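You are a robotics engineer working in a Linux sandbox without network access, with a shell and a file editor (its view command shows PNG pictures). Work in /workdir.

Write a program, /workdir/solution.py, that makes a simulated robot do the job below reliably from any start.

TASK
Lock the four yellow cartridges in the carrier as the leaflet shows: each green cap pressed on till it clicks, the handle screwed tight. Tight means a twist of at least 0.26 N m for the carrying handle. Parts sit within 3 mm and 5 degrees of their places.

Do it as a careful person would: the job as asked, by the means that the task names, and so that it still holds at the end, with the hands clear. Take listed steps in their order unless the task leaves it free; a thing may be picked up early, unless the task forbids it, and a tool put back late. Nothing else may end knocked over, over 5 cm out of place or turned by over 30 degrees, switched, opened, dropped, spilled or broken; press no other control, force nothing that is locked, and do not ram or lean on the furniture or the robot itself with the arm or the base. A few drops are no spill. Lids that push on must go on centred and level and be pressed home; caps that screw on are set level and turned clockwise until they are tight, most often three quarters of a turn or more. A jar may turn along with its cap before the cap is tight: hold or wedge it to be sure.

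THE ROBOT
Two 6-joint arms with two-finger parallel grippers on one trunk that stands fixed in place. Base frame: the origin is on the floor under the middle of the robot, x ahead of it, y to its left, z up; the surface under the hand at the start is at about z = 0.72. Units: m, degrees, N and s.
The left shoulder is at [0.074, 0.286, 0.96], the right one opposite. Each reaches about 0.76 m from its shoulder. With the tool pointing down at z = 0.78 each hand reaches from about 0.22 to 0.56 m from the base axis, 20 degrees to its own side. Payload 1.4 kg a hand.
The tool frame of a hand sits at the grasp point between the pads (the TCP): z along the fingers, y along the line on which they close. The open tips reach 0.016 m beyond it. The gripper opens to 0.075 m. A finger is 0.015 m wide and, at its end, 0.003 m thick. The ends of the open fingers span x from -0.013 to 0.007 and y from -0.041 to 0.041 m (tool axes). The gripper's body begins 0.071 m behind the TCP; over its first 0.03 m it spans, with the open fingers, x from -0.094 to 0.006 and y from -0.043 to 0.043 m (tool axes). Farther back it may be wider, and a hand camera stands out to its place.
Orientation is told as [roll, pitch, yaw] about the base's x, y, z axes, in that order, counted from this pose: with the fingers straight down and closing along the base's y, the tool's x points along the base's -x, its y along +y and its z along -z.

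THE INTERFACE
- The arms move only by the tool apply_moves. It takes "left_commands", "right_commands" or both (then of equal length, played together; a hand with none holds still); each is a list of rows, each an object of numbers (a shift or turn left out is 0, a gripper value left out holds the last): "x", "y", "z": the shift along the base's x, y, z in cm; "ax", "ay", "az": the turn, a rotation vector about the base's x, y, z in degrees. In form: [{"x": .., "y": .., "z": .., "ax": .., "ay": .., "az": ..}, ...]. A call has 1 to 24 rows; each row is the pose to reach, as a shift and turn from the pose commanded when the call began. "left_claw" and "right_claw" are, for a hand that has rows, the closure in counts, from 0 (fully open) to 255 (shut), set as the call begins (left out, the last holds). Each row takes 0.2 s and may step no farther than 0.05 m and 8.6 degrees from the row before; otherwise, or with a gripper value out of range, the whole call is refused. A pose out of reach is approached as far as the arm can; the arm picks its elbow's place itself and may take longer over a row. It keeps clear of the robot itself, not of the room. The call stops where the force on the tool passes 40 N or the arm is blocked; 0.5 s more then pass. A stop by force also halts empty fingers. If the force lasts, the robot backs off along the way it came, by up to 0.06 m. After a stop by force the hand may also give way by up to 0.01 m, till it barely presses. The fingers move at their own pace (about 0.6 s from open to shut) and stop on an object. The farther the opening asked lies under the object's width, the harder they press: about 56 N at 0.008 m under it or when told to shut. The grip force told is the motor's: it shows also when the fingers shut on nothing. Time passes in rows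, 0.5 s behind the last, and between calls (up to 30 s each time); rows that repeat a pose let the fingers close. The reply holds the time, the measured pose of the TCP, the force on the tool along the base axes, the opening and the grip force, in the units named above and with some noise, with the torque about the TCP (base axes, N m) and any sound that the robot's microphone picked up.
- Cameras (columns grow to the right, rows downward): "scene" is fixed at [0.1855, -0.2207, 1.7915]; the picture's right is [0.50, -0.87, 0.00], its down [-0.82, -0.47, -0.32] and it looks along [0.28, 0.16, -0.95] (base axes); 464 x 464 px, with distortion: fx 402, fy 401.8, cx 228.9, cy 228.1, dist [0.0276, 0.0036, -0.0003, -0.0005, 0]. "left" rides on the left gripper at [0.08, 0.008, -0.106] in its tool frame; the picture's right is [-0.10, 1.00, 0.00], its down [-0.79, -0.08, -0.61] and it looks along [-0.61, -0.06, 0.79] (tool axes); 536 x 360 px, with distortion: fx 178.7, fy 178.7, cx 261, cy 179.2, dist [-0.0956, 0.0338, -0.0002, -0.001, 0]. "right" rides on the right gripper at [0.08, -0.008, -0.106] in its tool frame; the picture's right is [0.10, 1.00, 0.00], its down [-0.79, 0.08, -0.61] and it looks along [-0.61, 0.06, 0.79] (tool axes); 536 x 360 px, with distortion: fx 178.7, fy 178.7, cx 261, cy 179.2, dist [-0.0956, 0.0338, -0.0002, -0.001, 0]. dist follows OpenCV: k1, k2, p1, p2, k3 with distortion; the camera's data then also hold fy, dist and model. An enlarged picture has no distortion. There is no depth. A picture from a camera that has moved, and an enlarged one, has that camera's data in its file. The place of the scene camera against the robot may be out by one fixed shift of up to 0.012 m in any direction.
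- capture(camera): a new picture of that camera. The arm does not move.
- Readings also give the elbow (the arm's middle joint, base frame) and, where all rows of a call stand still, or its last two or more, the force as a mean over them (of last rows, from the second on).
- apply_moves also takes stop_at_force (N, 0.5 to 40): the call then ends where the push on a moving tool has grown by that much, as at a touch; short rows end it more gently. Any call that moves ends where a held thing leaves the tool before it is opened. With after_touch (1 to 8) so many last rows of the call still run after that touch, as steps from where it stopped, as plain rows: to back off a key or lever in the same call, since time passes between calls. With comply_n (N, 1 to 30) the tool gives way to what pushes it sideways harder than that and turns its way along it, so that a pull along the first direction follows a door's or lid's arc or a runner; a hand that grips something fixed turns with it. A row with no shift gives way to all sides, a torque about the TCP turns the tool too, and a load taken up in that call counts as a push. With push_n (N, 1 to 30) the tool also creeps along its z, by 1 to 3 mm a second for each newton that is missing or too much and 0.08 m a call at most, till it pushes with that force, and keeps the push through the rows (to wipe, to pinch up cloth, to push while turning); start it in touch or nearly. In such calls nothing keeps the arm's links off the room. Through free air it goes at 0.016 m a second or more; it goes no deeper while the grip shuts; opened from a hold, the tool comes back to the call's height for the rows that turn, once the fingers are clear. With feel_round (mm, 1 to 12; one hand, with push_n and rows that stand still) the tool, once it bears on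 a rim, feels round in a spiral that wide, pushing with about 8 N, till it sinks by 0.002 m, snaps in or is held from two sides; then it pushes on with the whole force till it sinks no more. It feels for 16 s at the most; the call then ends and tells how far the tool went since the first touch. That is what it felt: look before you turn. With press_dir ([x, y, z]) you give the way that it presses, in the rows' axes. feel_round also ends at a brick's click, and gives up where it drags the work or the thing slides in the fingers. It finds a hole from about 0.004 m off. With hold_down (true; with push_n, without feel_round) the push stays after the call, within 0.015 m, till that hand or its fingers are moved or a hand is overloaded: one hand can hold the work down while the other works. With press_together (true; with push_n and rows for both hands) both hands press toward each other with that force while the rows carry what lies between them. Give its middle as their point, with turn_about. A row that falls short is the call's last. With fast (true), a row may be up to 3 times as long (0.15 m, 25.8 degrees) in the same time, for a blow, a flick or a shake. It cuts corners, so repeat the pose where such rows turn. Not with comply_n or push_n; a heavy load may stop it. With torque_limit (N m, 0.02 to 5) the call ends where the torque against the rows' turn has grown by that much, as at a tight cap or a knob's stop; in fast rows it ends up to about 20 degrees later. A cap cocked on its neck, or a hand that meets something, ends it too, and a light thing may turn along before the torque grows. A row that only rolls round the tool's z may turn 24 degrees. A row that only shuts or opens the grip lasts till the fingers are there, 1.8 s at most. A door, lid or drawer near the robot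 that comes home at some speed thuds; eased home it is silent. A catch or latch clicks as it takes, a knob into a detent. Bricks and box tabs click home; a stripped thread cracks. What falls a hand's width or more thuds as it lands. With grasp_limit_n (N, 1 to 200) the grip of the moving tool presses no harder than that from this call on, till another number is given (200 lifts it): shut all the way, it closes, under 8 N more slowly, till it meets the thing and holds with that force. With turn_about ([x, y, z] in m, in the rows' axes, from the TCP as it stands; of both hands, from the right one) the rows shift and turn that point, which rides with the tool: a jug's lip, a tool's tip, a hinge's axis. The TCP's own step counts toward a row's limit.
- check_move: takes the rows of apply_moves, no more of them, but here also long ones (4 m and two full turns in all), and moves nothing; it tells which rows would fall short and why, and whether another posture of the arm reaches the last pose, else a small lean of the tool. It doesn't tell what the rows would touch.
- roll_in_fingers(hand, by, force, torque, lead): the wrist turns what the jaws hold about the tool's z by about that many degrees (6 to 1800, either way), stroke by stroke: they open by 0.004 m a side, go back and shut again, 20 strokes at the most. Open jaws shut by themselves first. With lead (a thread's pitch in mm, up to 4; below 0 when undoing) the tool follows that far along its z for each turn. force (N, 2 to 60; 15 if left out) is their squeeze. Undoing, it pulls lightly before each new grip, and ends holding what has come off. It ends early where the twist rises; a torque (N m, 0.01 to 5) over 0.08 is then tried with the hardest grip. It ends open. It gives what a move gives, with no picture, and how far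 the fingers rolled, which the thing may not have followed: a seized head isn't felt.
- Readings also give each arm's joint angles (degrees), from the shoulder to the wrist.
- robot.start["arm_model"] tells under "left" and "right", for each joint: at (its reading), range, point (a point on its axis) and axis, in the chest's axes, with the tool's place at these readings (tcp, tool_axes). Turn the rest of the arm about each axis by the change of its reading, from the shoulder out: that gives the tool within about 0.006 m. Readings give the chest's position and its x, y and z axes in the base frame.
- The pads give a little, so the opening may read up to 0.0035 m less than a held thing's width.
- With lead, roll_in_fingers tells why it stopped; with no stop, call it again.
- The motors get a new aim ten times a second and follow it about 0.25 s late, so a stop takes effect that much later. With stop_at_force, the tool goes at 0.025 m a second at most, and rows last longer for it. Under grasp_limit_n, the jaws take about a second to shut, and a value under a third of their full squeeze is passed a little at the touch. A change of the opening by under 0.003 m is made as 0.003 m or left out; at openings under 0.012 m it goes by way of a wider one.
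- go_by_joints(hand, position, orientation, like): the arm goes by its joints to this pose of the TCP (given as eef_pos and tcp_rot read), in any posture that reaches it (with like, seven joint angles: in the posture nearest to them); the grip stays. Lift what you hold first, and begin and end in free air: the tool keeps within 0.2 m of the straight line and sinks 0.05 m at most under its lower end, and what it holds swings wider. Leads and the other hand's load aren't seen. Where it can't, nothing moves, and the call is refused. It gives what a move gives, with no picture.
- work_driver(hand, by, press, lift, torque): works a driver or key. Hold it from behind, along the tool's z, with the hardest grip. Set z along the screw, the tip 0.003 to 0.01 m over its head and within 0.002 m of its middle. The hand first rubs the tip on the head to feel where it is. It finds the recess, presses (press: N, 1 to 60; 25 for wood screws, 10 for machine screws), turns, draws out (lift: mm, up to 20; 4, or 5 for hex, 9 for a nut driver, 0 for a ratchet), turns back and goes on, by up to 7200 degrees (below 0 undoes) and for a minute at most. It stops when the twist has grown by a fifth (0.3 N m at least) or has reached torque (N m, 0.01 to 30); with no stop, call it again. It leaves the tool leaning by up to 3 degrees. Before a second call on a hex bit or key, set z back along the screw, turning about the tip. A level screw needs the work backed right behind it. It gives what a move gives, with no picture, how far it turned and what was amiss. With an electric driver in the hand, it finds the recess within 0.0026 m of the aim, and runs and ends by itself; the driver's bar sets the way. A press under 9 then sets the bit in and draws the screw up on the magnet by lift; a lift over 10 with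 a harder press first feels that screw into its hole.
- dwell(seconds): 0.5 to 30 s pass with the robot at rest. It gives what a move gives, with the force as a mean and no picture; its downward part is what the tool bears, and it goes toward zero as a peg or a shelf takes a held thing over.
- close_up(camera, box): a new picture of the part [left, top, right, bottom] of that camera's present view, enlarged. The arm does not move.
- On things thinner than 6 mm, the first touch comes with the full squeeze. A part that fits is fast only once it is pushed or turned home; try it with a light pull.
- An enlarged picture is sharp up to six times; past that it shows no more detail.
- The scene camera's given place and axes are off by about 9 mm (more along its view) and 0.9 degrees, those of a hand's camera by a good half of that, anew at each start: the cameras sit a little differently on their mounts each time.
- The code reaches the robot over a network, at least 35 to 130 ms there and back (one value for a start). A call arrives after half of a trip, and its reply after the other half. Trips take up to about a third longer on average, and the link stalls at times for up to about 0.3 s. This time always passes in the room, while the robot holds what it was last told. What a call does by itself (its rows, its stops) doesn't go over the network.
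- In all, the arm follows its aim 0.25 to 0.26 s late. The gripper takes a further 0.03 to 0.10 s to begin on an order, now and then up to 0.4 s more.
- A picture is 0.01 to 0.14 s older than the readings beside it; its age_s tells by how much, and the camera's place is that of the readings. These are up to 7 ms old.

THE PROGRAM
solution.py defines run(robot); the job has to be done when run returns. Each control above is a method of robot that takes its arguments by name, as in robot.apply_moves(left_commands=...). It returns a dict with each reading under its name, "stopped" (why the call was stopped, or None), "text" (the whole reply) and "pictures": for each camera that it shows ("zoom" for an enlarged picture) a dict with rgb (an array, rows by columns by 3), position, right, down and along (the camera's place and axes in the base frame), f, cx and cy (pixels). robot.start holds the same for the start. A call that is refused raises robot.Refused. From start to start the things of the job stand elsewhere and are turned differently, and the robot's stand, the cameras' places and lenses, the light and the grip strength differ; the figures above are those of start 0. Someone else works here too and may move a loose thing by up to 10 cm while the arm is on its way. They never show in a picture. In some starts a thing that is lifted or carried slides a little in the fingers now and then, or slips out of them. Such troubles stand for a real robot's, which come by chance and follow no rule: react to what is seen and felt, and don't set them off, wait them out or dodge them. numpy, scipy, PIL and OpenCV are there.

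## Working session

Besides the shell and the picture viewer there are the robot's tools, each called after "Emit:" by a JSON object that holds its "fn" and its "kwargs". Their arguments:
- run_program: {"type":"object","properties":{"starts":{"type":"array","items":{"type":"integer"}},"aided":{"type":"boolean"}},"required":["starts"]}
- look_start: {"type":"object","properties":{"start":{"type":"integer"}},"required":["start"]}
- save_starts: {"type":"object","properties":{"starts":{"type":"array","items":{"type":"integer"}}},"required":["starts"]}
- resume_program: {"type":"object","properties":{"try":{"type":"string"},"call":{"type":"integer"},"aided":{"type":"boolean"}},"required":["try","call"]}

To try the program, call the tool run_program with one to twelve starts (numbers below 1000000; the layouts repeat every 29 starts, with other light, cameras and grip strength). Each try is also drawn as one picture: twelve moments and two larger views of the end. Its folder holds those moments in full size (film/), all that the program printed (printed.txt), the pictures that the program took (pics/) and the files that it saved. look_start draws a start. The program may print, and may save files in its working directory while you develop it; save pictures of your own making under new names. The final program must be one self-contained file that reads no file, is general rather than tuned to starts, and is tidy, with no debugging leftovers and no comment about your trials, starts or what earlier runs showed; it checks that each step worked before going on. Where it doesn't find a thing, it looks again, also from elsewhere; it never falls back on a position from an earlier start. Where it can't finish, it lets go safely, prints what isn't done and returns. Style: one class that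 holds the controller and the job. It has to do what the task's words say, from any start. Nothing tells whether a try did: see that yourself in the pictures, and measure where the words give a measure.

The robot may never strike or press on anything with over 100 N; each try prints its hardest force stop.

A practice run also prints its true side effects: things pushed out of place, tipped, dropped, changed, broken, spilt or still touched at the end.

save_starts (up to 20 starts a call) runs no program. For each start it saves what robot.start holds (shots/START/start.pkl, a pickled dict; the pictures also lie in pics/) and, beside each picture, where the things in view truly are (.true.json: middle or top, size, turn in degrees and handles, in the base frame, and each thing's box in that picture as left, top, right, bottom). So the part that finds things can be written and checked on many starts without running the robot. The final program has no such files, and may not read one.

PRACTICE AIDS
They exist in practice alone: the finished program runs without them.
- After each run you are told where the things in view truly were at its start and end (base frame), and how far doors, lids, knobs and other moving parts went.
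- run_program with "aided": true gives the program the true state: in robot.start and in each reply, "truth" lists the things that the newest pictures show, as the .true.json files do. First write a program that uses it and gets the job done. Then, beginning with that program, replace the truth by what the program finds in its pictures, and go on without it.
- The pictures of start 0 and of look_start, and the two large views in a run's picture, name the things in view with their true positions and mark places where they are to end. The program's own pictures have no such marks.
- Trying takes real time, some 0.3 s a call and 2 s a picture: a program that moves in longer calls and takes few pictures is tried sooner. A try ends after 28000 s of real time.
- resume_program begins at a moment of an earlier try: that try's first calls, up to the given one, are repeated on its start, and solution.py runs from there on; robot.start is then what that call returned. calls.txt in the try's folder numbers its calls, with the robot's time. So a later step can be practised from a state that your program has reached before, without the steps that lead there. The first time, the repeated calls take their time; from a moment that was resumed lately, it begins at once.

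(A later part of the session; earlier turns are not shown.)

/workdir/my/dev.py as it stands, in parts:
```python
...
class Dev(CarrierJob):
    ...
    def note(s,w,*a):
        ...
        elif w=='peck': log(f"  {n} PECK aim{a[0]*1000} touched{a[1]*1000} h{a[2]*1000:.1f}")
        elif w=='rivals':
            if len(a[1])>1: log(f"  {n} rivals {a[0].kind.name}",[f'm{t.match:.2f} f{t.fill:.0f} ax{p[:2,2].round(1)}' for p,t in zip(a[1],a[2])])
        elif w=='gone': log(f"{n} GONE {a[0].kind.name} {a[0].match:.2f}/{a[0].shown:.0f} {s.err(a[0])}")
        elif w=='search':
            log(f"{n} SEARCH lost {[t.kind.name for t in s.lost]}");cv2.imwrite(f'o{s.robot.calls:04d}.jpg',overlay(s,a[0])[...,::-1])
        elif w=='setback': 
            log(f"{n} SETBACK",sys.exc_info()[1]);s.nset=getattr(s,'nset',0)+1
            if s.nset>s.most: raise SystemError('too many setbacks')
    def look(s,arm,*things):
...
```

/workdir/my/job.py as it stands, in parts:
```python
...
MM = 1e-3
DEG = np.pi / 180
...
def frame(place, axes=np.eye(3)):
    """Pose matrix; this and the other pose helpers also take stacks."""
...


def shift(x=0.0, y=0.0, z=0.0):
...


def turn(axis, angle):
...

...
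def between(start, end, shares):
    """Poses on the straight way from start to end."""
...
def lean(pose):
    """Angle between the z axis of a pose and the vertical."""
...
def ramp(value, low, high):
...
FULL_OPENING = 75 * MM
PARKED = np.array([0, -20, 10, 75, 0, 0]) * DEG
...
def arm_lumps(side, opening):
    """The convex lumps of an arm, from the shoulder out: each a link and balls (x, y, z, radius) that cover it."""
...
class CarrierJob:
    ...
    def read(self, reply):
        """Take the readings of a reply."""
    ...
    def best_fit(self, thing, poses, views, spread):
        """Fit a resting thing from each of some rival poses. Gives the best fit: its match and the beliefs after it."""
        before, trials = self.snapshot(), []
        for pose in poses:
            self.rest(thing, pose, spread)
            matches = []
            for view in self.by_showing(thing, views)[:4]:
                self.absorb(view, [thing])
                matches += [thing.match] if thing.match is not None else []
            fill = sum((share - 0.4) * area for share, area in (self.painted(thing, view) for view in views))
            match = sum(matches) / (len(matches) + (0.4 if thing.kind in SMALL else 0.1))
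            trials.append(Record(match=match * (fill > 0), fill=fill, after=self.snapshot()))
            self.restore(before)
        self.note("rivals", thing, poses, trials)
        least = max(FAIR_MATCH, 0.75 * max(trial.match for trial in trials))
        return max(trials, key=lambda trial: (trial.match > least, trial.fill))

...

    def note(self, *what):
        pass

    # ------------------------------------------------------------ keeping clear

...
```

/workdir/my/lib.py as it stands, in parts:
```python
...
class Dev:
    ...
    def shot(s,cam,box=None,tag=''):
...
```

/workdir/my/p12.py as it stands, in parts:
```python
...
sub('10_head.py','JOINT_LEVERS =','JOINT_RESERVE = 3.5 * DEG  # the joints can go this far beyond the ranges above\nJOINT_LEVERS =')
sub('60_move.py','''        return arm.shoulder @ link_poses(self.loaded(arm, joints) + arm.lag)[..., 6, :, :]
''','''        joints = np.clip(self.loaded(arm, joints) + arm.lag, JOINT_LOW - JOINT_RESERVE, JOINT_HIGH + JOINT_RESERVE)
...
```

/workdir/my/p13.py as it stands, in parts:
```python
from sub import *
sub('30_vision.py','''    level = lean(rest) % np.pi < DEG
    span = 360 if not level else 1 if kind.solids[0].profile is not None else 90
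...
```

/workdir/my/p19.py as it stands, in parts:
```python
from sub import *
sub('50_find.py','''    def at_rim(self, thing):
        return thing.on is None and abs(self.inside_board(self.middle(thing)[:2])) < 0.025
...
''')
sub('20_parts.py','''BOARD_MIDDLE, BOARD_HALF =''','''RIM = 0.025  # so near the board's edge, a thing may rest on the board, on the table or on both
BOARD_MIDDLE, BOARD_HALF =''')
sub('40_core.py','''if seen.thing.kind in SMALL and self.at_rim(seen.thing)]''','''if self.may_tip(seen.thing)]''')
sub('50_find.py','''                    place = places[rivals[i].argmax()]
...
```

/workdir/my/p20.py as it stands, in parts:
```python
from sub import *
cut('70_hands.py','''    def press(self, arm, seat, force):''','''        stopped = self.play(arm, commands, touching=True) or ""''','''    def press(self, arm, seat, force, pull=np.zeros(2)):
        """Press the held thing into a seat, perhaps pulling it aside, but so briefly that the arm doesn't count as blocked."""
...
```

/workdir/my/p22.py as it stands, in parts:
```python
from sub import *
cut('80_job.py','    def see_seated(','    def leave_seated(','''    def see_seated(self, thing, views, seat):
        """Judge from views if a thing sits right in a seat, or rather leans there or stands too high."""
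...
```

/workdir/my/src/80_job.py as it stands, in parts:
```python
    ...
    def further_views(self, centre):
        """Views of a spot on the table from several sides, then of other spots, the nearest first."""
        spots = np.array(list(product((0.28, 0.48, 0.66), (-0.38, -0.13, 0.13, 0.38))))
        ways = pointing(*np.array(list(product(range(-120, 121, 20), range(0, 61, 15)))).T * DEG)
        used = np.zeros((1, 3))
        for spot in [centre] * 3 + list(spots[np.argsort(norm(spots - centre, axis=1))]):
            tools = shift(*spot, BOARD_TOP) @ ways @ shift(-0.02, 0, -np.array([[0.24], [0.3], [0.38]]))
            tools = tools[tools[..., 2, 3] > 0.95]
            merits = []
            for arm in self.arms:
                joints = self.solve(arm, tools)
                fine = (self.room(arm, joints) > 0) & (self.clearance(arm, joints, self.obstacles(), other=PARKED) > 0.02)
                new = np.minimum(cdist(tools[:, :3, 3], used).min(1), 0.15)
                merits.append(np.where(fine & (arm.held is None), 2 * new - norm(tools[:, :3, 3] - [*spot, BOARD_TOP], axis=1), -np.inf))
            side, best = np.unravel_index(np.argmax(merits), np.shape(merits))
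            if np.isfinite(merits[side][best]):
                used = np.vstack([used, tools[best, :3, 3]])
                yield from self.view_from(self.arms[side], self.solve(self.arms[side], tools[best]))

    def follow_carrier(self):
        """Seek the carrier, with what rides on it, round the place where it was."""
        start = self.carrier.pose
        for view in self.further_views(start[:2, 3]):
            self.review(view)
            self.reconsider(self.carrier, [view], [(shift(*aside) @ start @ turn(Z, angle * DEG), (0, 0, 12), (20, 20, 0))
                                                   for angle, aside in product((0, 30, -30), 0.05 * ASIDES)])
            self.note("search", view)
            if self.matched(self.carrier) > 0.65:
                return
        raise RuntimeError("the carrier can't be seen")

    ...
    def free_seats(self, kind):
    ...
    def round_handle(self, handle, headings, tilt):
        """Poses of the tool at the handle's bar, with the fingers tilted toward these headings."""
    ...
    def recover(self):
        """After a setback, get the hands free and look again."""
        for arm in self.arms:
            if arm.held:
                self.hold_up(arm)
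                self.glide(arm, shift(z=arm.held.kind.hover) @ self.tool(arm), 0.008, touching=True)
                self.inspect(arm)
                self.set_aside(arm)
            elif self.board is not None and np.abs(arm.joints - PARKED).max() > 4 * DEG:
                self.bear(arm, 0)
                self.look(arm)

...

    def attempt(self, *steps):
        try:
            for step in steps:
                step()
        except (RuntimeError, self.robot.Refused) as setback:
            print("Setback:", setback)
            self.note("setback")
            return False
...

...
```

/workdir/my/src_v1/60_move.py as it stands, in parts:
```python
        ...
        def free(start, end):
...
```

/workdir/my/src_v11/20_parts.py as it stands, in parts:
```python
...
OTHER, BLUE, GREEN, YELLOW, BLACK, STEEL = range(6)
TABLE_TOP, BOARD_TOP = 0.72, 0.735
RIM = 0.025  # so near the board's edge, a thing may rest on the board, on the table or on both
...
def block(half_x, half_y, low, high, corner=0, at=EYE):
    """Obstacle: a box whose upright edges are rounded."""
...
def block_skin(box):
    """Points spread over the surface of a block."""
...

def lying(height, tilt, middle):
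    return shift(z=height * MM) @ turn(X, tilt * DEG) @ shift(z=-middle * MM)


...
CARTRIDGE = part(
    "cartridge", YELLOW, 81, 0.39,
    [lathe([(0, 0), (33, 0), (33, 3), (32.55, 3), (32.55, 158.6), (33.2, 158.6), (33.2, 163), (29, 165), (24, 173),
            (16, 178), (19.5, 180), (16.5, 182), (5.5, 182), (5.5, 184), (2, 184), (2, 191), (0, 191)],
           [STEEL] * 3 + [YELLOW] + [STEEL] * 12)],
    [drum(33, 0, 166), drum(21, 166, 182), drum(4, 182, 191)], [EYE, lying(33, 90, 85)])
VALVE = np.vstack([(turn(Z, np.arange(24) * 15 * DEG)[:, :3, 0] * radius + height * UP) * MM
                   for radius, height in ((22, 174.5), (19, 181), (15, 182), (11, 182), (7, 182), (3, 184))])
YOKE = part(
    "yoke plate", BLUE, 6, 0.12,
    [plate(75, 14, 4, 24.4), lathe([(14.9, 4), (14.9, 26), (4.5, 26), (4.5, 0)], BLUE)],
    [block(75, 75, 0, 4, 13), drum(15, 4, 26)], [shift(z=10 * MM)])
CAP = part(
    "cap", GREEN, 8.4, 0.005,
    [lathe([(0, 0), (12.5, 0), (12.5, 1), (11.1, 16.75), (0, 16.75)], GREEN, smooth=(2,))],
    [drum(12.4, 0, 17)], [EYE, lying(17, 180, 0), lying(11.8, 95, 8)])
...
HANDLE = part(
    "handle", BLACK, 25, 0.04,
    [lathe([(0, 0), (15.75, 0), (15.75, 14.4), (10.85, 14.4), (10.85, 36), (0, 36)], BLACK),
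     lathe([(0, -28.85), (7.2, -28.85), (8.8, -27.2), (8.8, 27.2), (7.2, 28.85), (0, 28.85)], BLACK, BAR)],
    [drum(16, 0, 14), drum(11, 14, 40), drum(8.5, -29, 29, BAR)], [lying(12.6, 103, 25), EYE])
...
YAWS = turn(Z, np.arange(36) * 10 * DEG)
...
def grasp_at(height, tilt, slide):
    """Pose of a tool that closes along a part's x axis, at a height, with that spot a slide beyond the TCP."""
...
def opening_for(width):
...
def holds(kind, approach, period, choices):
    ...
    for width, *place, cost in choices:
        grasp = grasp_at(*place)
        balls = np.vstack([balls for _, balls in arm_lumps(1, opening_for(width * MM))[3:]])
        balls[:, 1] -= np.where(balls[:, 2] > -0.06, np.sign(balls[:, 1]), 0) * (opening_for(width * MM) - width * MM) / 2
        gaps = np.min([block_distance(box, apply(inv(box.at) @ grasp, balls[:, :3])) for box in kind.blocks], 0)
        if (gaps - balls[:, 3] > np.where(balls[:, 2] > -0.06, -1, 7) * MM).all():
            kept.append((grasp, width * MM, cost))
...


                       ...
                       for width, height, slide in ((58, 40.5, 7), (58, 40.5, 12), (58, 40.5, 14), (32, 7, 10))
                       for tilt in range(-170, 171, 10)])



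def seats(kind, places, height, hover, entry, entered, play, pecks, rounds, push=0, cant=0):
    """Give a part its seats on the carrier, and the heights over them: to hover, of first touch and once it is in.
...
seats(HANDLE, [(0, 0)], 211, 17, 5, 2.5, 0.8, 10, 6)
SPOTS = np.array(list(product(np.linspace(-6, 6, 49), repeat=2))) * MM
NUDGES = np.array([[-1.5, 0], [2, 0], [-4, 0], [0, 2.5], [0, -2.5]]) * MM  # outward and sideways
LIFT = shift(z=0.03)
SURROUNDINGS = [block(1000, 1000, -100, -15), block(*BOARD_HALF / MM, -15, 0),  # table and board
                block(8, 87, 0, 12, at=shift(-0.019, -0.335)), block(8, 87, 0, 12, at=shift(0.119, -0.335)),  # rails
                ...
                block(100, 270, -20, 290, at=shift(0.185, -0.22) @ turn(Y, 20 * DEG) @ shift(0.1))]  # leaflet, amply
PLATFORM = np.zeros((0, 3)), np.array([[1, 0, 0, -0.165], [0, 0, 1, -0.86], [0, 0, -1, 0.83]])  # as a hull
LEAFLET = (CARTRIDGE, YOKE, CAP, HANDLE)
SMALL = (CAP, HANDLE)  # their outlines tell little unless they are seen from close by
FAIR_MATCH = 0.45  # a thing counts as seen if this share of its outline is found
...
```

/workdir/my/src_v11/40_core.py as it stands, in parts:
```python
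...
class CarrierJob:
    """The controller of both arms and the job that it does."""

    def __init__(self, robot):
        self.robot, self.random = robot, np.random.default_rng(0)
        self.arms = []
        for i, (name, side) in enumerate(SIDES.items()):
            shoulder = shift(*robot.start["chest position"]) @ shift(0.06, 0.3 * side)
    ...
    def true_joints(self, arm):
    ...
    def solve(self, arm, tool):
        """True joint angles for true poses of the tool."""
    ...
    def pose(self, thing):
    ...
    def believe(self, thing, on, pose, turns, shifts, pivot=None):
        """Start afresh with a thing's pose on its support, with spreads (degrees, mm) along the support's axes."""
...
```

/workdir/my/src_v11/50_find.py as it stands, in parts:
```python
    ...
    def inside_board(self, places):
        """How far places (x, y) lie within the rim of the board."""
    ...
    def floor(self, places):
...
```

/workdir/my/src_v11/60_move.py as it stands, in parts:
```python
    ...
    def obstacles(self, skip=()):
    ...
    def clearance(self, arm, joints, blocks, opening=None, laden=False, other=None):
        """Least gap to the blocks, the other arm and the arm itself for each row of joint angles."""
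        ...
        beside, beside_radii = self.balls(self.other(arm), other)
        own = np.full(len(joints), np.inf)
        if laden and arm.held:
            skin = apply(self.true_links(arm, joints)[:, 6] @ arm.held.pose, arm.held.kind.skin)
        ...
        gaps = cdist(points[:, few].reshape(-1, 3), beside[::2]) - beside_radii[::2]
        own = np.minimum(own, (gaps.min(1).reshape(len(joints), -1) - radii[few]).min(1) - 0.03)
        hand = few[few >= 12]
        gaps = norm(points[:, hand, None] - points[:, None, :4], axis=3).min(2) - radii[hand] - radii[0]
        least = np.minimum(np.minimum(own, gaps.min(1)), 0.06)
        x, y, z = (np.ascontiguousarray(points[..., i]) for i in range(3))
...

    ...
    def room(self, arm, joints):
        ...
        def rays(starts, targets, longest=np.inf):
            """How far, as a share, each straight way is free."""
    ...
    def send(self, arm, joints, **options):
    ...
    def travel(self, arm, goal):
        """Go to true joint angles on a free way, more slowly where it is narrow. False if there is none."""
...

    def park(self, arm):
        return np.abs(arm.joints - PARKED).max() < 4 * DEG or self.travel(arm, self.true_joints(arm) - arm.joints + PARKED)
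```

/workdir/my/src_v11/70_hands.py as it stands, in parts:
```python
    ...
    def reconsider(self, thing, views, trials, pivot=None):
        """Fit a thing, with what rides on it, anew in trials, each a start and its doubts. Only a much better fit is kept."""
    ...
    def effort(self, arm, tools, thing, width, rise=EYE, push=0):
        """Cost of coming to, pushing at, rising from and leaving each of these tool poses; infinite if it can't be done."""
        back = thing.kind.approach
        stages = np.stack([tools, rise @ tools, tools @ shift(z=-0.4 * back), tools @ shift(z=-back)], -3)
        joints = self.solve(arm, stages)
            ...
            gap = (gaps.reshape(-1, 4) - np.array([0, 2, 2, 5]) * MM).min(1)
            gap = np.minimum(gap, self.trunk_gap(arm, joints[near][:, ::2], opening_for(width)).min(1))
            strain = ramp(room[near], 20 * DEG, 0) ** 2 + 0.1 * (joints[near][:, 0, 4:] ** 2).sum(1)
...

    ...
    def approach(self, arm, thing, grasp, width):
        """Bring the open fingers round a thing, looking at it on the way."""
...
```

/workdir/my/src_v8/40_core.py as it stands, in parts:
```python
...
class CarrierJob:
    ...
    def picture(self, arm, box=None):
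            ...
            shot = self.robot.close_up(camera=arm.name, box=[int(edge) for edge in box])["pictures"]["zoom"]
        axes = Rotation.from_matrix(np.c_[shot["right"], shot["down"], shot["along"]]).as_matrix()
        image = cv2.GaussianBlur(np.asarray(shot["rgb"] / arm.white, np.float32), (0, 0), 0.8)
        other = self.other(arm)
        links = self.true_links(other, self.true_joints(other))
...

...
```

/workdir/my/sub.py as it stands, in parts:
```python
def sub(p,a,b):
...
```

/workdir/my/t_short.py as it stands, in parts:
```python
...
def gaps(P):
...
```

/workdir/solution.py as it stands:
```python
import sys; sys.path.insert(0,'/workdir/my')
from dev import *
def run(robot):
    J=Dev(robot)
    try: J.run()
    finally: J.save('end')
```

```bash
cd /workdir/my; python3 - <<'EOF'
import cv2,numpy as np
ims=[cv2.imread(f'/workdir/runs/044_start60/pics/{n}.png') for n in ('037_zoom','042_zoom','047_zoom','051_zoom','054_zoom','036_left')]
ims=[cv2.resize(i,(536,360)) for i in ims]
cv2.imwrite('a.png',np.vstack([np.hstack(ims[:3]),np.hstack(ims[3:])]))
EOF
sed -n 186,208p ../runs/044_start60/log.txt | cut -c1-200 | grep -v rivals
```

```text
#366 t472 PLAN handle at[545.   25.1 744.6] left cost 1.6 w58 tilt 30 -> seat[402.1 -92.5 945.8] lean 0
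  #370 t479 look handle m0.12 p0.60 err[ 1.9 -1.2 -3.7] true[141.  116.  -11.5] tilt 0.1/105 yaw 65.0
#370 t479 SETBACK the handle isn't where it was
  #371 t479 look
#378 t493 PLAN handle at[543.5  25.6 746.5] left cost 30.8 w58 tilt 130 -> stop[348.9 107.8 753.2] lean 103
  #382 t507 look handle m0.96 p0.91 err[-0.8  1.1 -1.2] true[141.  116.  -11.5] tilt 105.4/105 yaw 65.0
  #386 t510 look handle m0.96 p0.92 err[-1.1  1.8 -1.3] true[141.  116.  -11.5] tilt 105.3/105 yaw 65.0
  #391 t514 at grasp miss[0.5 0.5 3.6]
  #395 t517 look handle m0.99 p0.95 err[-0.9  2.1 -0.1] true[137.  109.   10.5] tilt 106.0/106 yaw 64.0 hand[ 31.6  -0.  -10.4]
  #398 t521 look handle m0.91 p0.81 err[-3.1  1.7  1.1] true[-29.  207.   18.5] tilt 102.9/102 yaw 120.0 hand[ 31.6  -0.  -10.7]
   #400 t524 sink at[-0.5 -0.   2.1] lean[48.3 28. ] F[-0.6  0.9 -0.5]
   #401 t525 sink at[ 0.3  0.3 -0.1] lean[48.3 28. ] F[-2.8  1.1  5.3]
   #402 t526 sink at[ 0.3  0.2 -0.1] lean[48.3 28. ] F[-1.5 -0.1  3.5]
   #403 t527 sunk at[-0.1 -0.5  0.5] lean[48.5 27.8] F[-5.   4.5  6.2]
  #408 t531 look handle m0.94 p0.86 err[-3.2  1.   0.1] true[-28.  209.  -11.5] tilt 102.9/103 yaw 120.0
#408 t531 PLAN handle at[370.6 119.  747.8] left cost 2.7 w32 tilt 80 -> seat[401.3 -91.  945.8] lean 0
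  #412 t535 look handle m0.97 p0.78 err[-2.6  0.9  0.1] true[-28.  209.  -11.5] tilt 103.1/103 yaw 120.0
  #418 t539 look handle m0.99 p0.78 err[-2.1  0.3  0. ] true[-28.  209.  -11.5] tilt 103.4/103 yaw 120.0
```

View /workdir/my/a.png

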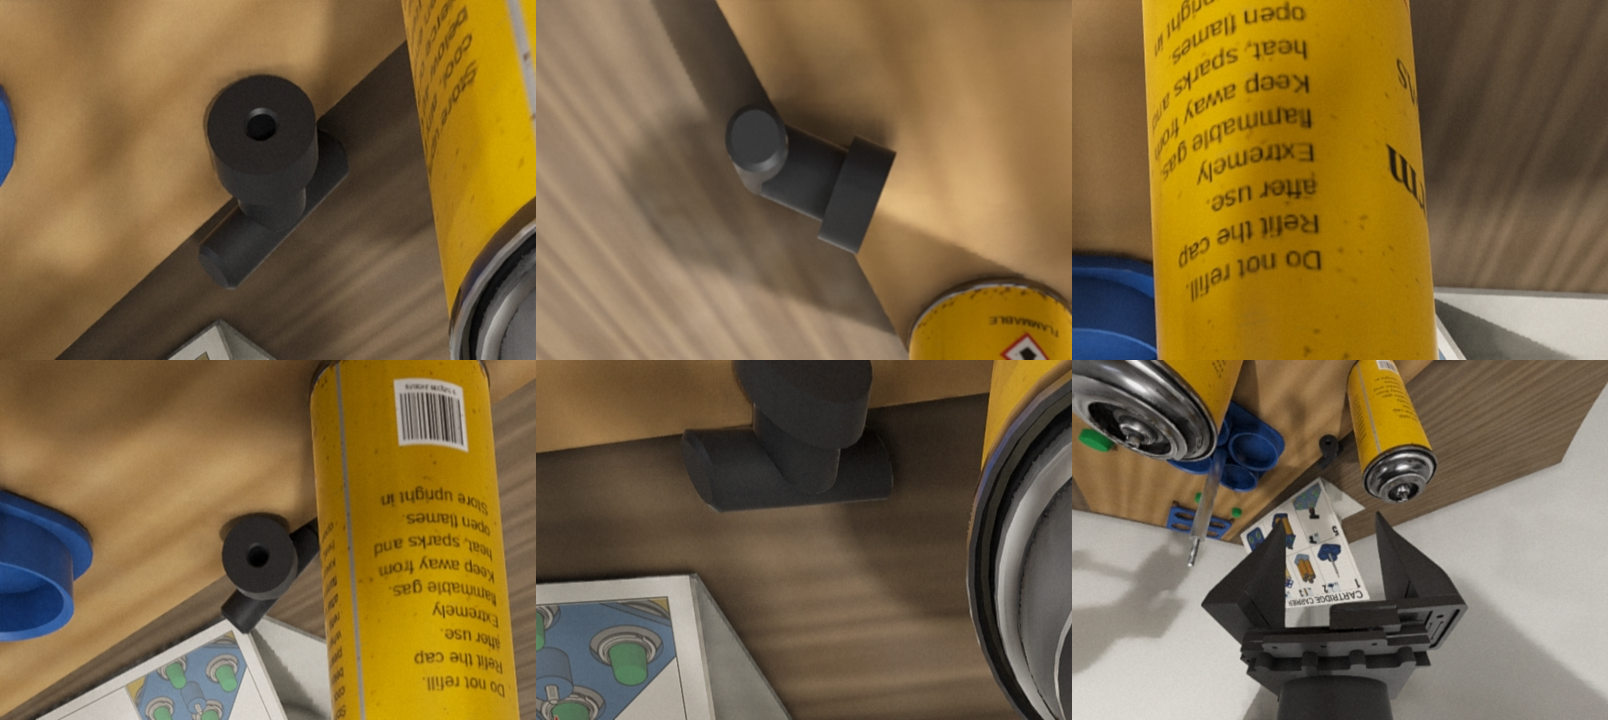

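```bash
cd /workdir/my; cat > build.py <<'EOF'
import glob,sys,re
parts=sorted(glob.glob('/workdir/my/src/[0-9]*.py'))
src=''.join(open(p).read() for p in parts)
open('/workdir/my/job.py','w').write(src)
fin=src.replace('\n    def note(self, *what):\n        pass\n','')
fin=''.join(l for l in fin.splitlines(True) if not l.lstrip().startswith('self.note('))
assert 'note(' not in fin
compile(fin,'solution.py','exec')
open('/workdir/my/final.py','w').write(fin)
if 'final' in sys.argv: open('/workdir/solution.py','w').write(fin)
print(len(src.splitlines()),'lines;',len(fin.splitlines()),'final')
EOF
python3 build.py; cat > lint.py <<'EOF'
import ast,re,collections
s=open('/workdir/my/final.py').read();t=ast.parse(s)
loads=collections.Counter(n.id for n in ast.walk(t) if isinstance(n,ast.Name) and isinstance(n.ctx,ast.Load))
attrs=collections.Counter(n.attr for n in ast.walk(t) if isinstance(n,ast.Attribute) and isinstance(n.ctx,ast.Load))
for n in t.body:
    if isinstance(n,ast.Assign):
        for x in ast.walk(n):
            if isinstance(x,ast.Name) and isinstance(x.ctx,ast.Store) and not loads[x.id]: print('unused global',x.id)
    if isinstance(n,ast.FunctionDef) and not loads[n.name]: print('unused fn',n.name)
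    if isinstance(n,(ast.Import,ast.ImportFrom)):
        for a in n.names:
            if not loads[a.asname or a.name]: print('unused import',a.name)
    if isinstance(n,ast.ClassDef):
        for m in n.body:
            if isinstance(m,ast.FunctionDef) and not attrs[m.name] and m.name!='__init__': print('unused method',m.name)
for f in ast.walk(t):
    if isinstance(f,ast.FunctionDef):
        st={x.id for x in ast.walk(f) if isinstance(x,ast.Name) and isinstance(x.ctx,ast.Store)}|{a.arg for a in f.args.args}
        ld={x.id for x in ast.walk(f) if isinstance(x,ast.Name) and isinstance(x.ctx,ast.Load)}
        u=st-ld-{'_','self'}
        if u: print('unused local',f.name,u)
kw={k.arg for n in ast.walk(t) if isinstance(n,ast.Call) and getattr(n.func,'id','')=='Record' for k in n.keywords}|{n.attr for n in ast.walk(t) if isinstance(n,ast.Attribute) and isinstance(n.ctx,ast.Store)}
print('unread attrs',[k for k in kw if not attrs[k]])
for i,l in enumerate(s.splitlines(),1):
    if len(l)>120: print(i,len(l))
print('triple blank',[s[:m.start()].count('\n') for m in re.finditer('\n\n\n\n',s)])
print('no doc',[f.name for f in ast.walk(t) if isinstance(f,ast.FunctionDef) and not ast.get_docstring(f) and f.end_lineno-f.lineno>7])
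EOF
python3 lint.py | tr '\n' ';'
```

```text
2075 lines; 2053 final
unused fn run;unread attrs [];289 122;308 122;315 122;326 124;551 121;747 125;859 121;880 123;1114 123;1122 121;1223 127;1265 123;1276 126;1378 124;1385 126;1389 126;1431 122;1587 127;1615 123;1746 122;1748 137;1759 122;1800 125;1929 121;1963 121;1978 129;2022 121;triple blank [331];no doc ['__init__'];
```

```bash
cd /workdir/my; awk 'length>120 {print NR": "$0}' final.py; sed -n 278,300p final.py
```

```text
289:                    ((0, [0]), (1, [180, 60, 300, 120, 240, 0]), (1.8, [150, 210, 90, 270, 30, 330])) for angle in angles])
308:     """Give a part its grasps, each a width, a height, a tilt, a slide and a cost. It looks alike every period of YAWS."""
315:         balls[:, 1] -= np.where(balls[:, 2] > -0.06, np.sign(balls[:, 1]), 0) * (opening_for(width * MM) - width * MM) / 2
326: holds(YOKE, 55, 9, [(30, 17, tilt, slide, (tilt / 60) ** 2 + slide / 20) for slide in (5, 8) for tilt in range(-20, 51, 5)])
551:     fits = np.maximum(fits, 0.5 * ramp(contrast, 0.1, 0.3) * (edges.paint == STEEL)[:, None])  # it may mirror any colour
747:         camera = frame(shot["position"], Rotation.from_matrix(np.c_[shot["right"], shot["down"], shot["along"]]).as_matrix())
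859:         return [self.floor(place), TABLE_TOP + BOARD_TOP - self.floor(place)][:1 + (abs(self.inside_board(place)) < RIM)]
880:         shapes += [apply(inv(camera) @ self.pose(thing), block_skin(box)) for thing in things for box in thing.kind.blocks]
1114:             fine = (self.clearance(arm, joints, blocks, laden=True) > wanted) & (self.room(arm, joints) > least_room - DEG)
1122:                 corners.append(later[((rays(way[[here] * len(later)], way[later]) == 1) | (later == here + 1)).argmax()])
1223:         return self.send(arm, self.solve(arm, between(start, goal, np.arange(1, rows + 1) / rows)), step=1.5 * step, **options)
1265:         return np.abs(arm.joints - PARKED).max() < 4 * DEG or self.travel(arm, self.true_joints(arm) - arm.joints + PARKED)
1276:         """Fit a thing, with what rides on it, anew in trials, each a start and its doubts. Only a much better fit is kept."""
1378:         """Cost of coming to, pushing at, rising from and leaving each of these tool poses; infinite if it can't be done."""
1385:             gaps = self.clearance(arm, joints[near].reshape(-1, 6), self.obstacles([thing]), opening_for(width), other=PARKED)
1389:             risk = 2 * ramp(gap, 18 * MM, 0) ** 2 + 24 * ramp(gap, 4 * MM, -6 * MM) + 24 * ramp(room[near], 2 * DEG, -4 * DEG)
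1431:         if kind is HANDLE and all(abs(lean(now) - lean(rest)) > 10 * DEG for rest in rests):  # propped up; it will settle
1587:         """Press the held thing into a seat, perhaps pulling it aside, but so briefly that the arm doesn't count as blocked."""
1615:         """Lower the held thing at one spot after the other until it enters. It gives up on what is too high for a seat."""
1746:                 fine = (self.room(arm, joints) > 0) & (self.clearance(arm, joints, self.obstacles(), other=PARKED) > 0.02)
1748:                 merits.append(np.where(fine & (arm.held is None), 2 * new - norm(tools[:, :3, 3] - [*spot, BOARD_TOP], axis=1), -np.inf))
1759:             self.reconsider(self.carrier, [view], [(shift(*aside) @ start @ turn(Z, angle * DEG), (0, 0, 12), (20, 20, 0))
1800:                 self.furniture += [block(81, 81, 0, 30, 35, self.carrier.pose), block(75, 75, 0, 200, 20, self.carrier.pose)]
1929:             sweeps += [(costs[i:i + 24].mean() + 0.1 * tilt, arm, tilt, headings[i + 5]) for i in range(len(costs) - 23)]
1963:                 self.approach(arm, handle, inv(self.pose(handle)) @ self.round_handle(handle, start, tilt), FULL_OPENING)
1978:             self.believe(handle, self.carrier, handle.seat @ shift(z=-self.screwed) @ turn(Z, bar), (0.2, 0.2, 3), (0.2, 0.2, 1))
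2022:         missing = [f"{len(self.free_seats(kind))} x {kind.name} not fitted" for kind in LEAFLET if self.free_seats(kind)]
    [drum(12.4, 0, 17)], [EYE, lying(17, 180, 0), lying(11.8, 95, 8)])
MOUTH = turn(Z, np.arange(24) * 15 * DEG)[:, :3, 0] * np.r_[3:8, 9:13:0.5][:, None, None] * MM  # inside, then the rim
HANDLE = part(
    "handle", BLACK, 25, 0.04,
    [lathe([(0, 0), (15.75, 0), (15.75, 14.4), (10.85, 14.4), (10.85, 36), (0, 36)], BLACK),
     lathe([(0, -28.85), (7.2, -28.85), (8.8, -27.2), (8.8, 27.2), (7.2, 28.85), (0, 28.85)], BLACK, BAR)],
    [drum(16, 0, 14), drum(11, 14, 40), drum(8.5, -29, 29, BAR)], [lying(12.6, 103, 25), EYE])
PROPS = [lying(20, tilt, 25) for tilt in (78, 128)]  # the handle may lie half on the table and half on the board


ASIDES = np.array([radius * turn(Z, angle * DEG)[:2, 0] for radius, angles in
                   ((0, [0]), (1, [180, 60, 300, 120, 240, 0]), (1.8, [150, 210, 90, 270, 30, 330])) for angle in angles])
YAWS = turn(Z, np.arange(36) * 10 * DEG)


def turnings(kind, rest, step=1):
    """The poses that look different as a resting part is turned on the spot."""
    return YAWS[:kind.period if stands(rest) else None:step] @ rest


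def grasp_at(height, tilt, slide):
    """Pose of a tool that closes along a part's x axis, at a height, with that spot a slide beyond the TCP."""
    return shift(z=height * MM) @ turn(Z, 90 * DEG) @ pointing(0, tilt * DEG) @ shift(z=-slide * MM)
```

```bash
cd /workdir/runs; for d in 03[5-9]_* 04*; do [ -f $d/log.txt ] && echo "$d: $(grep -h SETBACK $d/log.txt | sed -E 's/.*SETBACK //' | cut -c1-48 | tr '\n' ';')"; done | cut -c1-250
```

```text
035_start0: the cartridge doesn't go into its seat;
035_start13: 
035_start14: 
035_start15: the cap didn't stay in its seat;no cap can be seen and grasped;no cap can be seen and grasped;no cap can be seen and grasped;no cap can be seen and grasped;no cap can be seen and grasped;
037_start15: 
037_start44: 
038_start29: 
038_start30: 
038_start32: the cartridge slipped out of the fingers;
038_start33: 
038_start35: the cartridge slipped out of the fingers;no cartridge can be seen and grasped;no cartridge can be seen and grasped;no cartridge can be seen and grasped;no cartridge can be seen and grasped;no cartridge can be seen and grasped;no cartridg
038_start44: 
039_start31: the yoke plate didn't stay in its seat;the fingers missed the yoke plate;the fingers missed the yoke plate;the fingers missed the yoke plate;the fingers missed the yoke plate;the fingers missed the yoke plate;the fingers missed the yoke 
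039_start34: 
039_start35: the cap isn't where it was;
039_start36: 
039_start37: 
039_start48: 
040_start31: the cartridge doesn't go into its seat;the carrier can't be seen;the left arm was kept off the robot's own body;the left arm was kept off the robot's own body;the left arm was kept off the robot's own body;the left arm was kept off the r
040_start38: displaced;
040_start39: the cartridge slipped out of the fingers;the hand doesn't get round the cartridge;displaced;the handle slipped out of the fingers;the handle isn't where it was;no handle can be seen and grasped;the handle isn't where it was;no handle can
040_start40: 
040_start41: the cap isn't where it was;
040_start45: 
040_start46: the cap isn't where it was;
040_start47: 
041_start31: 
041_start39: 
041_start41: 
041_start42: the cap doesn't go into its seat;no handle can be seen and grasped;the handle isn't where it was;no handle can be seen and grasped;the handle isn't where it was;no handle can be seen and grasped;no handle can be seen and grasped;no handl
041_start43: the cartridge slipped out of the fingers;
041_start61: 
041_start64: 
041_start73: the cap isn't where it was;no cap can be seen and grasped;no cap can be seen and grasped;no cap can be seen and grasped;no cap can be seen and grasped;no cap can be seen and grasped;no cap can be seen and grasped;no cap can be seen and g
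042_start42: 
042_start62: drop cap [ 331.2 -125.9  846.1];the cap slipped out of the fingers;drop handle [ 295.5 -198.   790.4];the handle slipped out of the fingers;
042_start63: the cartridge slipped out of the fingers;drop cartridge [639.2 331.2 812.2];the cartridge slipped out of the fingers;drop yoke plate [ 580.1 -276.9  883.4];the yoke plate slipped out of the fingers;the yoke plate isn't where it was;the y
042_start65: drop cartridge [349.4 244.7 825. ];the cartridge slipped out of the fingers;drop cap [438.2 -98.5 952.4];the cap slipped out of the fingers;the cap isn't where it was;no cap can be seen and grasped;no cap can be seen and grasped;no cap c
042_start66: the cartridge slipped out of the fingers;the cartridge isn't where it was;drop cap [ 299.9 -155.7  856.1];the cap slipped out of the fingers;drop handle [ 342.2   77.4 1056.7];the handle slipped out of the fingers;
042_start67: 
042_start71: the cap doesn't go into its seat;the cap doesn't go into its seat;the cap doesn't go into its seat;the cap doesn't go into its seat;
042_start72: 
043_start71: the cartridge doesn't sit right;the cartridge doesn't sit right;
044_start58: 
044_start59: 
044_start60: the handle isn't where it was;
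044_start68: the cartridge doesn't sit right;the cap isn't where it was;the hand doesn't get round the cap;
044_start69: the cap isn't where it was;
044_start70: 
044_start74: 
044_start75: 
044_start76: the hand doesn't get round the cartridge;
044_start77: the cartridge slipped out of the fingers;the handle slipped out of the fingers;no handle can be seen and grasped;
```

```bash
cd /workdir/my; cat > p23.py <<'EOF'
from sub import *
P='20_parts.py'
sub(P,'''on the board


ASIDES = np.array([radius * turn(Z, angle * DEG)[:2, 0] for radius, angles in
                   ((0, [0]), (1, [180, 60, 300, 120, 240, 0]), (1.8, [150, 210, 90, 270, 30, 330])) for angle in angles])
YAWS''','''on the board
YAWS''')
sub(P,'''    """Give a part its grasps, each a width, a height, a tilt, a slide and a cost. It looks alike every period of YAWS."""''',
'''    """Give a part those grasps that keep the hand off it, each a width, a height, a tilt, a slide and a cost.

    The hand comes in from the approach distance. The part looks alike after every period of YAWS.
    """''')
sub(P,'''        grasp = grasp_at(*place)
        balls = np.vstack([balls for _, balls in arm_lumps(1, opening_for(width * MM))[3:]])
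        balls[:, 1] -= np.where(balls[:, 2] > -0.06, np.sign(balls[:, 1]), 0) * (opening_for(width * MM) - width * MM) / 2
''','''        grasp, opening = grasp_at(*place), opening_for(width * MM)
        balls = np.vstack([balls for _, balls in arm_lumps(1, opening)[3:]])
        on_finger = balls[:, 2] > -0.06
        balls[:, 1] -= on_finger * np.sign(balls[:, 1]) * (opening - width * MM) / 2
''')
sub(P,'np.where(balls[:, 2] > -0.06, -1, 7)','np.where(on_finger, -1, 7)')
sub(P,'''slide / 20) for slide in (5, 8) for tilt in range(-20, 51, 5)])''','''slide / 20)
                    for slide in (5, 8) for tilt in range(-20, 51, 5)])''')
sub(P,'''171, 10)])



def seats''','''171, 10)])


def seats''')
sub(P,'''SPOTS = np.array(list(product(np.linspace(-6, 6, 49), repeat=2))) * MM
NUDGES = np.array([[-1.5, 0], [2, 0], [-4, 0], [0, 2.5], [0, -2.5]]) * MM  # outward and sideways
LIFT = shift(z=0.03)
''','''SPOTS = np.array(list(product(np.linspace(-6, 6, 49), repeat=2))) * MM  # where the way into a seat may truly be
NUDGES = np.array([[-1.5, 0], [2, 0], [-4, 0], [0, 2.5], [0, -2.5]]) * MM  # outward and sideways, for a canted part
ASIDES = np.vstack([[0, 0], 0.05 * turn(Z, np.array([180, 60, 300, 120, 240, 0]) * DEG)[:, :2, 0],
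                    0.09 * turn(Z, np.array([150, 210, 90, 270, 30, 330]) * DEG)[:, :2, 0]])  # for a moved carrier
LIFT = shift(z=0.03)

# Room to keep out of, in the frame of the board, which is found anew from the carrier.
''')
sub(P,'''PLATFORM = np.zeros((0, 3)), np.array([[1, 0, 0, -0.165], [0, 0, 1, -0.86], [0, 0, -1, 0.83]])  # as a hull
LEAFLET = (CARTRIDGE, YOKE, CAP, HANDLE)
''','''PLATFORM = np.zeros((0, 3)), np.array([[1, 0, 0, -0.165], [0, 0, 1, -0.86], [0, 0, -1, 0.83]])  # the robot's, as a hull

LEAFLET = (CARTRIDGE, YOKE, CAP, HANDLE)  # the order of the steps
''')
sub(P,'''VALVE = np.vstack([(turn''','''# Points on the rings round the valve.
VALVE = np.vstack([(turn''')
sub(P,'''MOUTH = turn(Z, np.arange(24) * 15 * DEG)[:, :3, 0] * np.r_[3:8, 9:13:0.5][:, None, None] * MM  # inside, then the rim''',
'''# Rings of points on the open end of a cap: five within its mouth, the others on its rim.
MOUTH = turn(Z, np.arange(24) * 15 * DEG)[:, :3, 0] * np.r_[3:8, 9:13:0.5][:, None, None] * MM''')
sub(P,'''def lying(height, tilt, middle):
''','''def lying(height, tilt, middle):
    """Pose of a tilted part whose axis, at the middle given, passes at a height over the top."""
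''')
sub('30_vision.py','''    fits = np.maximum(fits, 0.5 * ramp(contrast, 0.1, 0.3) * (edges.paint == STEEL)[:, None])  # it may mirror any colour
''','''    fits = np.maximum(fits, 0.5 * ramp(contrast, 0.1, 0.3) * (edges.paint == STEEL)[:, None])  # it mirrors any colour
''')
sub('40_core.py','''        camera = frame(shot["position"], Rotation.from_matrix(np.c_[shot["right"], shot["down"], shot["along"]]).as_matrix())
''','''        axes = Rotation.from_matrix(np.c_[shot["right"], shot["down"], shot["along"]])
        camera = frame(shot["position"], axes.as_matrix())
''')
sub('40_core.py','''    """The controller of both arms and the job that it does."""
''','''    """The controller of both arms and the job that it does.

    A thing has a kind and a pose on its support: the room, a hand or the carrier. It is either among the known
    things or among the lost ones. A step that fails raises a RuntimeError; the job then looks again and goes on.
    """
''')
F='50_find.py'
sub(F,'''        return [self.floor(place), TABLE_TOP + BOARD_TOP - self.floor(place)][:1 + (abs(self.inside_board(place)) < RIM)]
''','''        top = self.floor(place)
        return [top, TABLE_TOP + BOARD_TOP - top] if abs(self.inside_board(place)) < RIM else [top]
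''')
sub(F,'''block_skin(box)) for thing in things for box in thing.kind.blocks]''','''block_skin(box))
                   for thing in things for box in thing.kind.blocks]''')
M='60_move.py'
sub(M,'''            fine = (self.clearance(arm, joints, blocks, laden=True) > wanted) & (self.room(arm, joints) > least_room - DEG)
''','''            fine = self.clearance(arm, joints, blocks, laden=True) > wanted
            fine &= self.room(arm, joints) > least_room - DEG
''')
sub(M,'''                corners.append(later[((rays(way[[here] * len(later)], way[later]) == 1) | (later == here + 1)).argmax()])
''','''                free = rays(way[[here] * len(later)], way[later]) == 1
                corners.append(later[(free | (later == here + 1)).argmax()])
''')
sub(M,'''        return self.send(arm, self.solve(arm, between(start, goal, np.arange(1, rows + 1) / rows)), step=1.5 * step, **options)
''','''        tools = between(start, goal, np.arange(1, rows + 1) / rows)
        return self.send(arm, self.solve(arm, tools), step=1.5 * step, **options)
''')
sub(M,'''        return np.abs(arm.joints - PARKED).max() < 4 * DEG or self.travel(arm, self.true_joints(arm) - arm.joints + PARKED)
''','''        return self.parked(arm) or self.travel(arm, self.true_joints(arm) - arm.joints + PARKED)
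''')
sub(M,'''    def park(self, arm):
''','''    def parked(self, arm):
        return np.abs(arm.joints - PARKED).max() < 4 * DEG

    def park(self, arm):
''')
sub(M,'''        own = np.full(len(joints), np.inf)
''','')
sub(M,'''        own = np.minimum(own, (gaps.min(1).reshape(len(joints), -1) - radii[few]).min(1) - 0.03)
''','''        apart = (gaps.min(1).reshape(len(joints), -1) - radii[few]).min(1) - 0.03
''')
sub(M,'np.minimum(np.minimum(own, gaps.min(1)), 0.06)','np.minimum(np.minimum(apart, gaps.min(1)), 0.06)')
H='70_hands.py'
sub(H,'''        """Fit a thing, with what rides on it, anew in trials, each a start and its doubts. Only a much better fit is kept."""''',
'''        """Fit a thing and its riders anew in trials, each a start and its doubts. Only a much better fit is kept."""''')
sub(H,'''        """Cost of coming to, pushing at, rising from and leaving each of these tool poses; infinite if it can't be done."""''',
'''        """Cost of coming to, pushing at, rising from and leaving each of these tool poses; infinite if impossible."""''')
sub(H,'''        back = thing.kind.approach
''','''        back, opening = thing.kind.approach, opening_for(width)
''')
sub(H,'''self.obstacles([thing]), opening_for(width), other=PARKED)''','''self.obstacles([thing]), opening, other=PARKED)''')
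sub(H,'''joints[near][:, ::2], opening_for(width)).min(1))''','''joints[near][:, ::2], opening).min(1))''')
sub(H,'''            risk = 2 * ramp(gap, 18 * MM, 0) ** 2 + 24 * ramp(gap, 4 * MM, -6 * MM) + 24 * ramp(room[near], 2 * DEG, -4 * DEG)
''','''            risk = 2 * ramp(gap, 18 * MM, 0) ** 2 + 24 * ramp(gap, 4 * MM, -6 * MM)
            risk += 24 * ramp(room[near], 2 * DEG, -4 * DEG)
''')
sub(H,'''        if kind is HANDLE and all(abs(lean(now) - lean(rest)) > 10 * DEG for rest in rests):  # propped up; it will settle
''','''        if kind is HANDLE and all(abs(lean(now) - lean(rest)) > 10 * DEG for rest in rests):  # propped up at the rim
''')
sub(H,'''        """Press the held thing into a seat, perhaps pulling it aside, but so briefly that the arm doesn't count as blocked."""''',
'''        """Press the held thing into a seat with a force that swells and fades, perhaps pulling it aside."""''')
sub(H,'''        """Lower the held thing at one spot after the other until it enters. It gives up on what is too high for a seat."""''',
'''        """Lower the held thing at one spot after the other until it enters, unless it catches far too high."""''')
J='80_job.py'
sub(J,'''                fine = (self.room(arm, joints) > 0) & (self.clearance(arm, joints, self.obstacles(), other=PARKED) > 0.02)
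                new = np.minimum(cdist(tools[:, :3, 3], used).min(1), 0.15)
                merits.append(np.where(fine & (arm.held is None), 2 * new - norm(tools[:, :3, 3] - [*spot, BOARD_TOP], axis=1), -np.inf))
''','''                fine = self.clearance(arm, joints, self.obstacles(), other=PARKED) > 0.02
                merits.append(np.where(fine & (self.room(arm, joints) > 0) & (arm.held is None), merit, -np.inf))
''')
sub(J,'''            merits = []
''','''            new = np.minimum(cdist(tools[:, :3, 3], used).min(1), 0.15)
            merit, merits = 2 * new - norm(tools[:, :3, 3] - [*spot, BOARD_TOP], axis=1), []
''')
sub(J,'''        start = self.carrier.pose
''','''        start = self.carrier.pose
        trials = [(shift(*aside) @ start @ turn(Z, angle * DEG), (0, 0, 12), (20, 20, 0))
                  for angle, aside in product((0, 30, -30), ASIDES)]
''')
sub(J,'''            self.reconsider(self.carrier, [view], [(shift(*aside) @ start @ turn(Z, angle * DEG), (0, 0, 12), (20, 20, 0))
                                                   for angle, aside in product((0, 30, -30), 0.05 * ASIDES)])
''','''            self.reconsider(self.carrier, [view], trials)
''')
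sub(J,'''                self.furniture += [block(81, 81, 0, 30, 35, self.carrier.pose), block(75, 75, 0, 200, 20, self.carrier.pose)]
''','''                self.furniture += [block(81, 81, 0, 30, 35, self.carrier.pose),
                                   block(75, 75, 0, 200, 20, self.carrier.pose)]
''')
sub(J,'''            sweeps += [(costs[i:i + 24].mean() + 0.1 * tilt, arm, tilt, headings[i + 5]) for i in range(len(costs) - 23)]
''','''            sweeps += [(costs[i:i + 24].mean() + 0.1 * tilt, arm, tilt, headings[i + 5])
                       for i in range(len(costs) - 23)]
''')
sub(J,'''                self.approach(arm, handle, inv(self.pose(handle)) @ self.round_handle(handle, start, tilt), FULL_OPENING)
''','''                grasp = inv(self.pose(handle)) @ self.round_handle(handle, start, tilt)
                self.approach(arm, handle, grasp, FULL_OPENING)
''')
sub(J,'''            self.believe(handle, self.carrier, handle.seat @ shift(z=-self.screwed) @ turn(Z, bar), (0.2, 0.2, 3), (0.2, 0.2, 1))
''','''            pose = handle.seat @ shift(z=-self.screwed) @ turn(Z, bar)
            self.believe(handle, self.carrier, pose, (0.2, 0.2, 3), (0.2, 0.2, 1))
''')
sub(J,'''        missing = [f"{len(self.free_seats(kind))} x {kind.name} not fitted" for kind in LEAFLET if self.free_seats(kind)]
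''','''        missing = [f"{count} x {kind.name} not fitted" for kind in LEAFLET if (count := len(self.free_seats(kind)))]
''')
sub(J,'''np.abs(arm.joints - PARKED).max() > 4 * DEG:''','''not self.parked(arm):''')
sub(J,'''    def attempt(self, *steps):
        try:''','''    def attempt(self, *steps):
        """Run steps and tell if all went well. No failure may keep the hands from getting free."""
        try:''')
sub(J,'''except (RuntimeError, self.robot.Refused) as setback:''','''except Exception as setback:''')
EOF
python3 p23.py && python3 build.py && python3 lint.py | tr '\n' ';'; sed -i 's/raise SystemError/raise SystemExit/' dev.py; grep -n '^# ---' -B2 final.py | head -40
```

```text
2102 lines; 2080 final
unused fn run;unread attrs [];triple blank [];no doc ['__init__'];24-
25-
26:# ---------------------------------------------------------------- poses
--
101-
102-
103:# ---------------------------------------------------------------- the arms
--
196-
197-
198:# ---------------------------------------------------------------- the parts
--
372-SNUG_TORQUE, TIGHT_TORQUE = 0.35, 0.6  # N m; well over the 0.26 asked for, as the joints' friction blurs them
373-
374:# ---------------------------------------------------------------- pictures
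--
615-
616-
617:# ---------------------------------------------------------------- the job
```

```bash
cd /workdir/my; sed -i 's/raise SystemExit/raise SystemError/' dev.py; python3 - <<'EOF'
from sub import *
sub('20_parts.py','blurs them\n','blurs them\n\n')
EOF
python3 build.py final; cd ..; python3 -c "import solution"; rm -rf __pycache__; grep -n -i -E "start[ s]|trial|run " solution.py | grep -E '#|"""' | cut -c1-160
```

```text
2103 lines; 2081 final
68:    """Poses on the straight way from start to end."""
535:    keep &= np.diff(np.cumsum(length) // 1, prepend=0) > 0  # thin out edges that run away from the camera
723:        """Start afresh with a thing's pose on its support, with spreads (degrees, mm) along the support's axes."""
1297:        """Fit a thing and its riders anew in trials, each a start and its doubts. Only a much better fit is kept."""
2054:        """Run steps and tell if all went well. No failure may keep the hands from getting free."""
```

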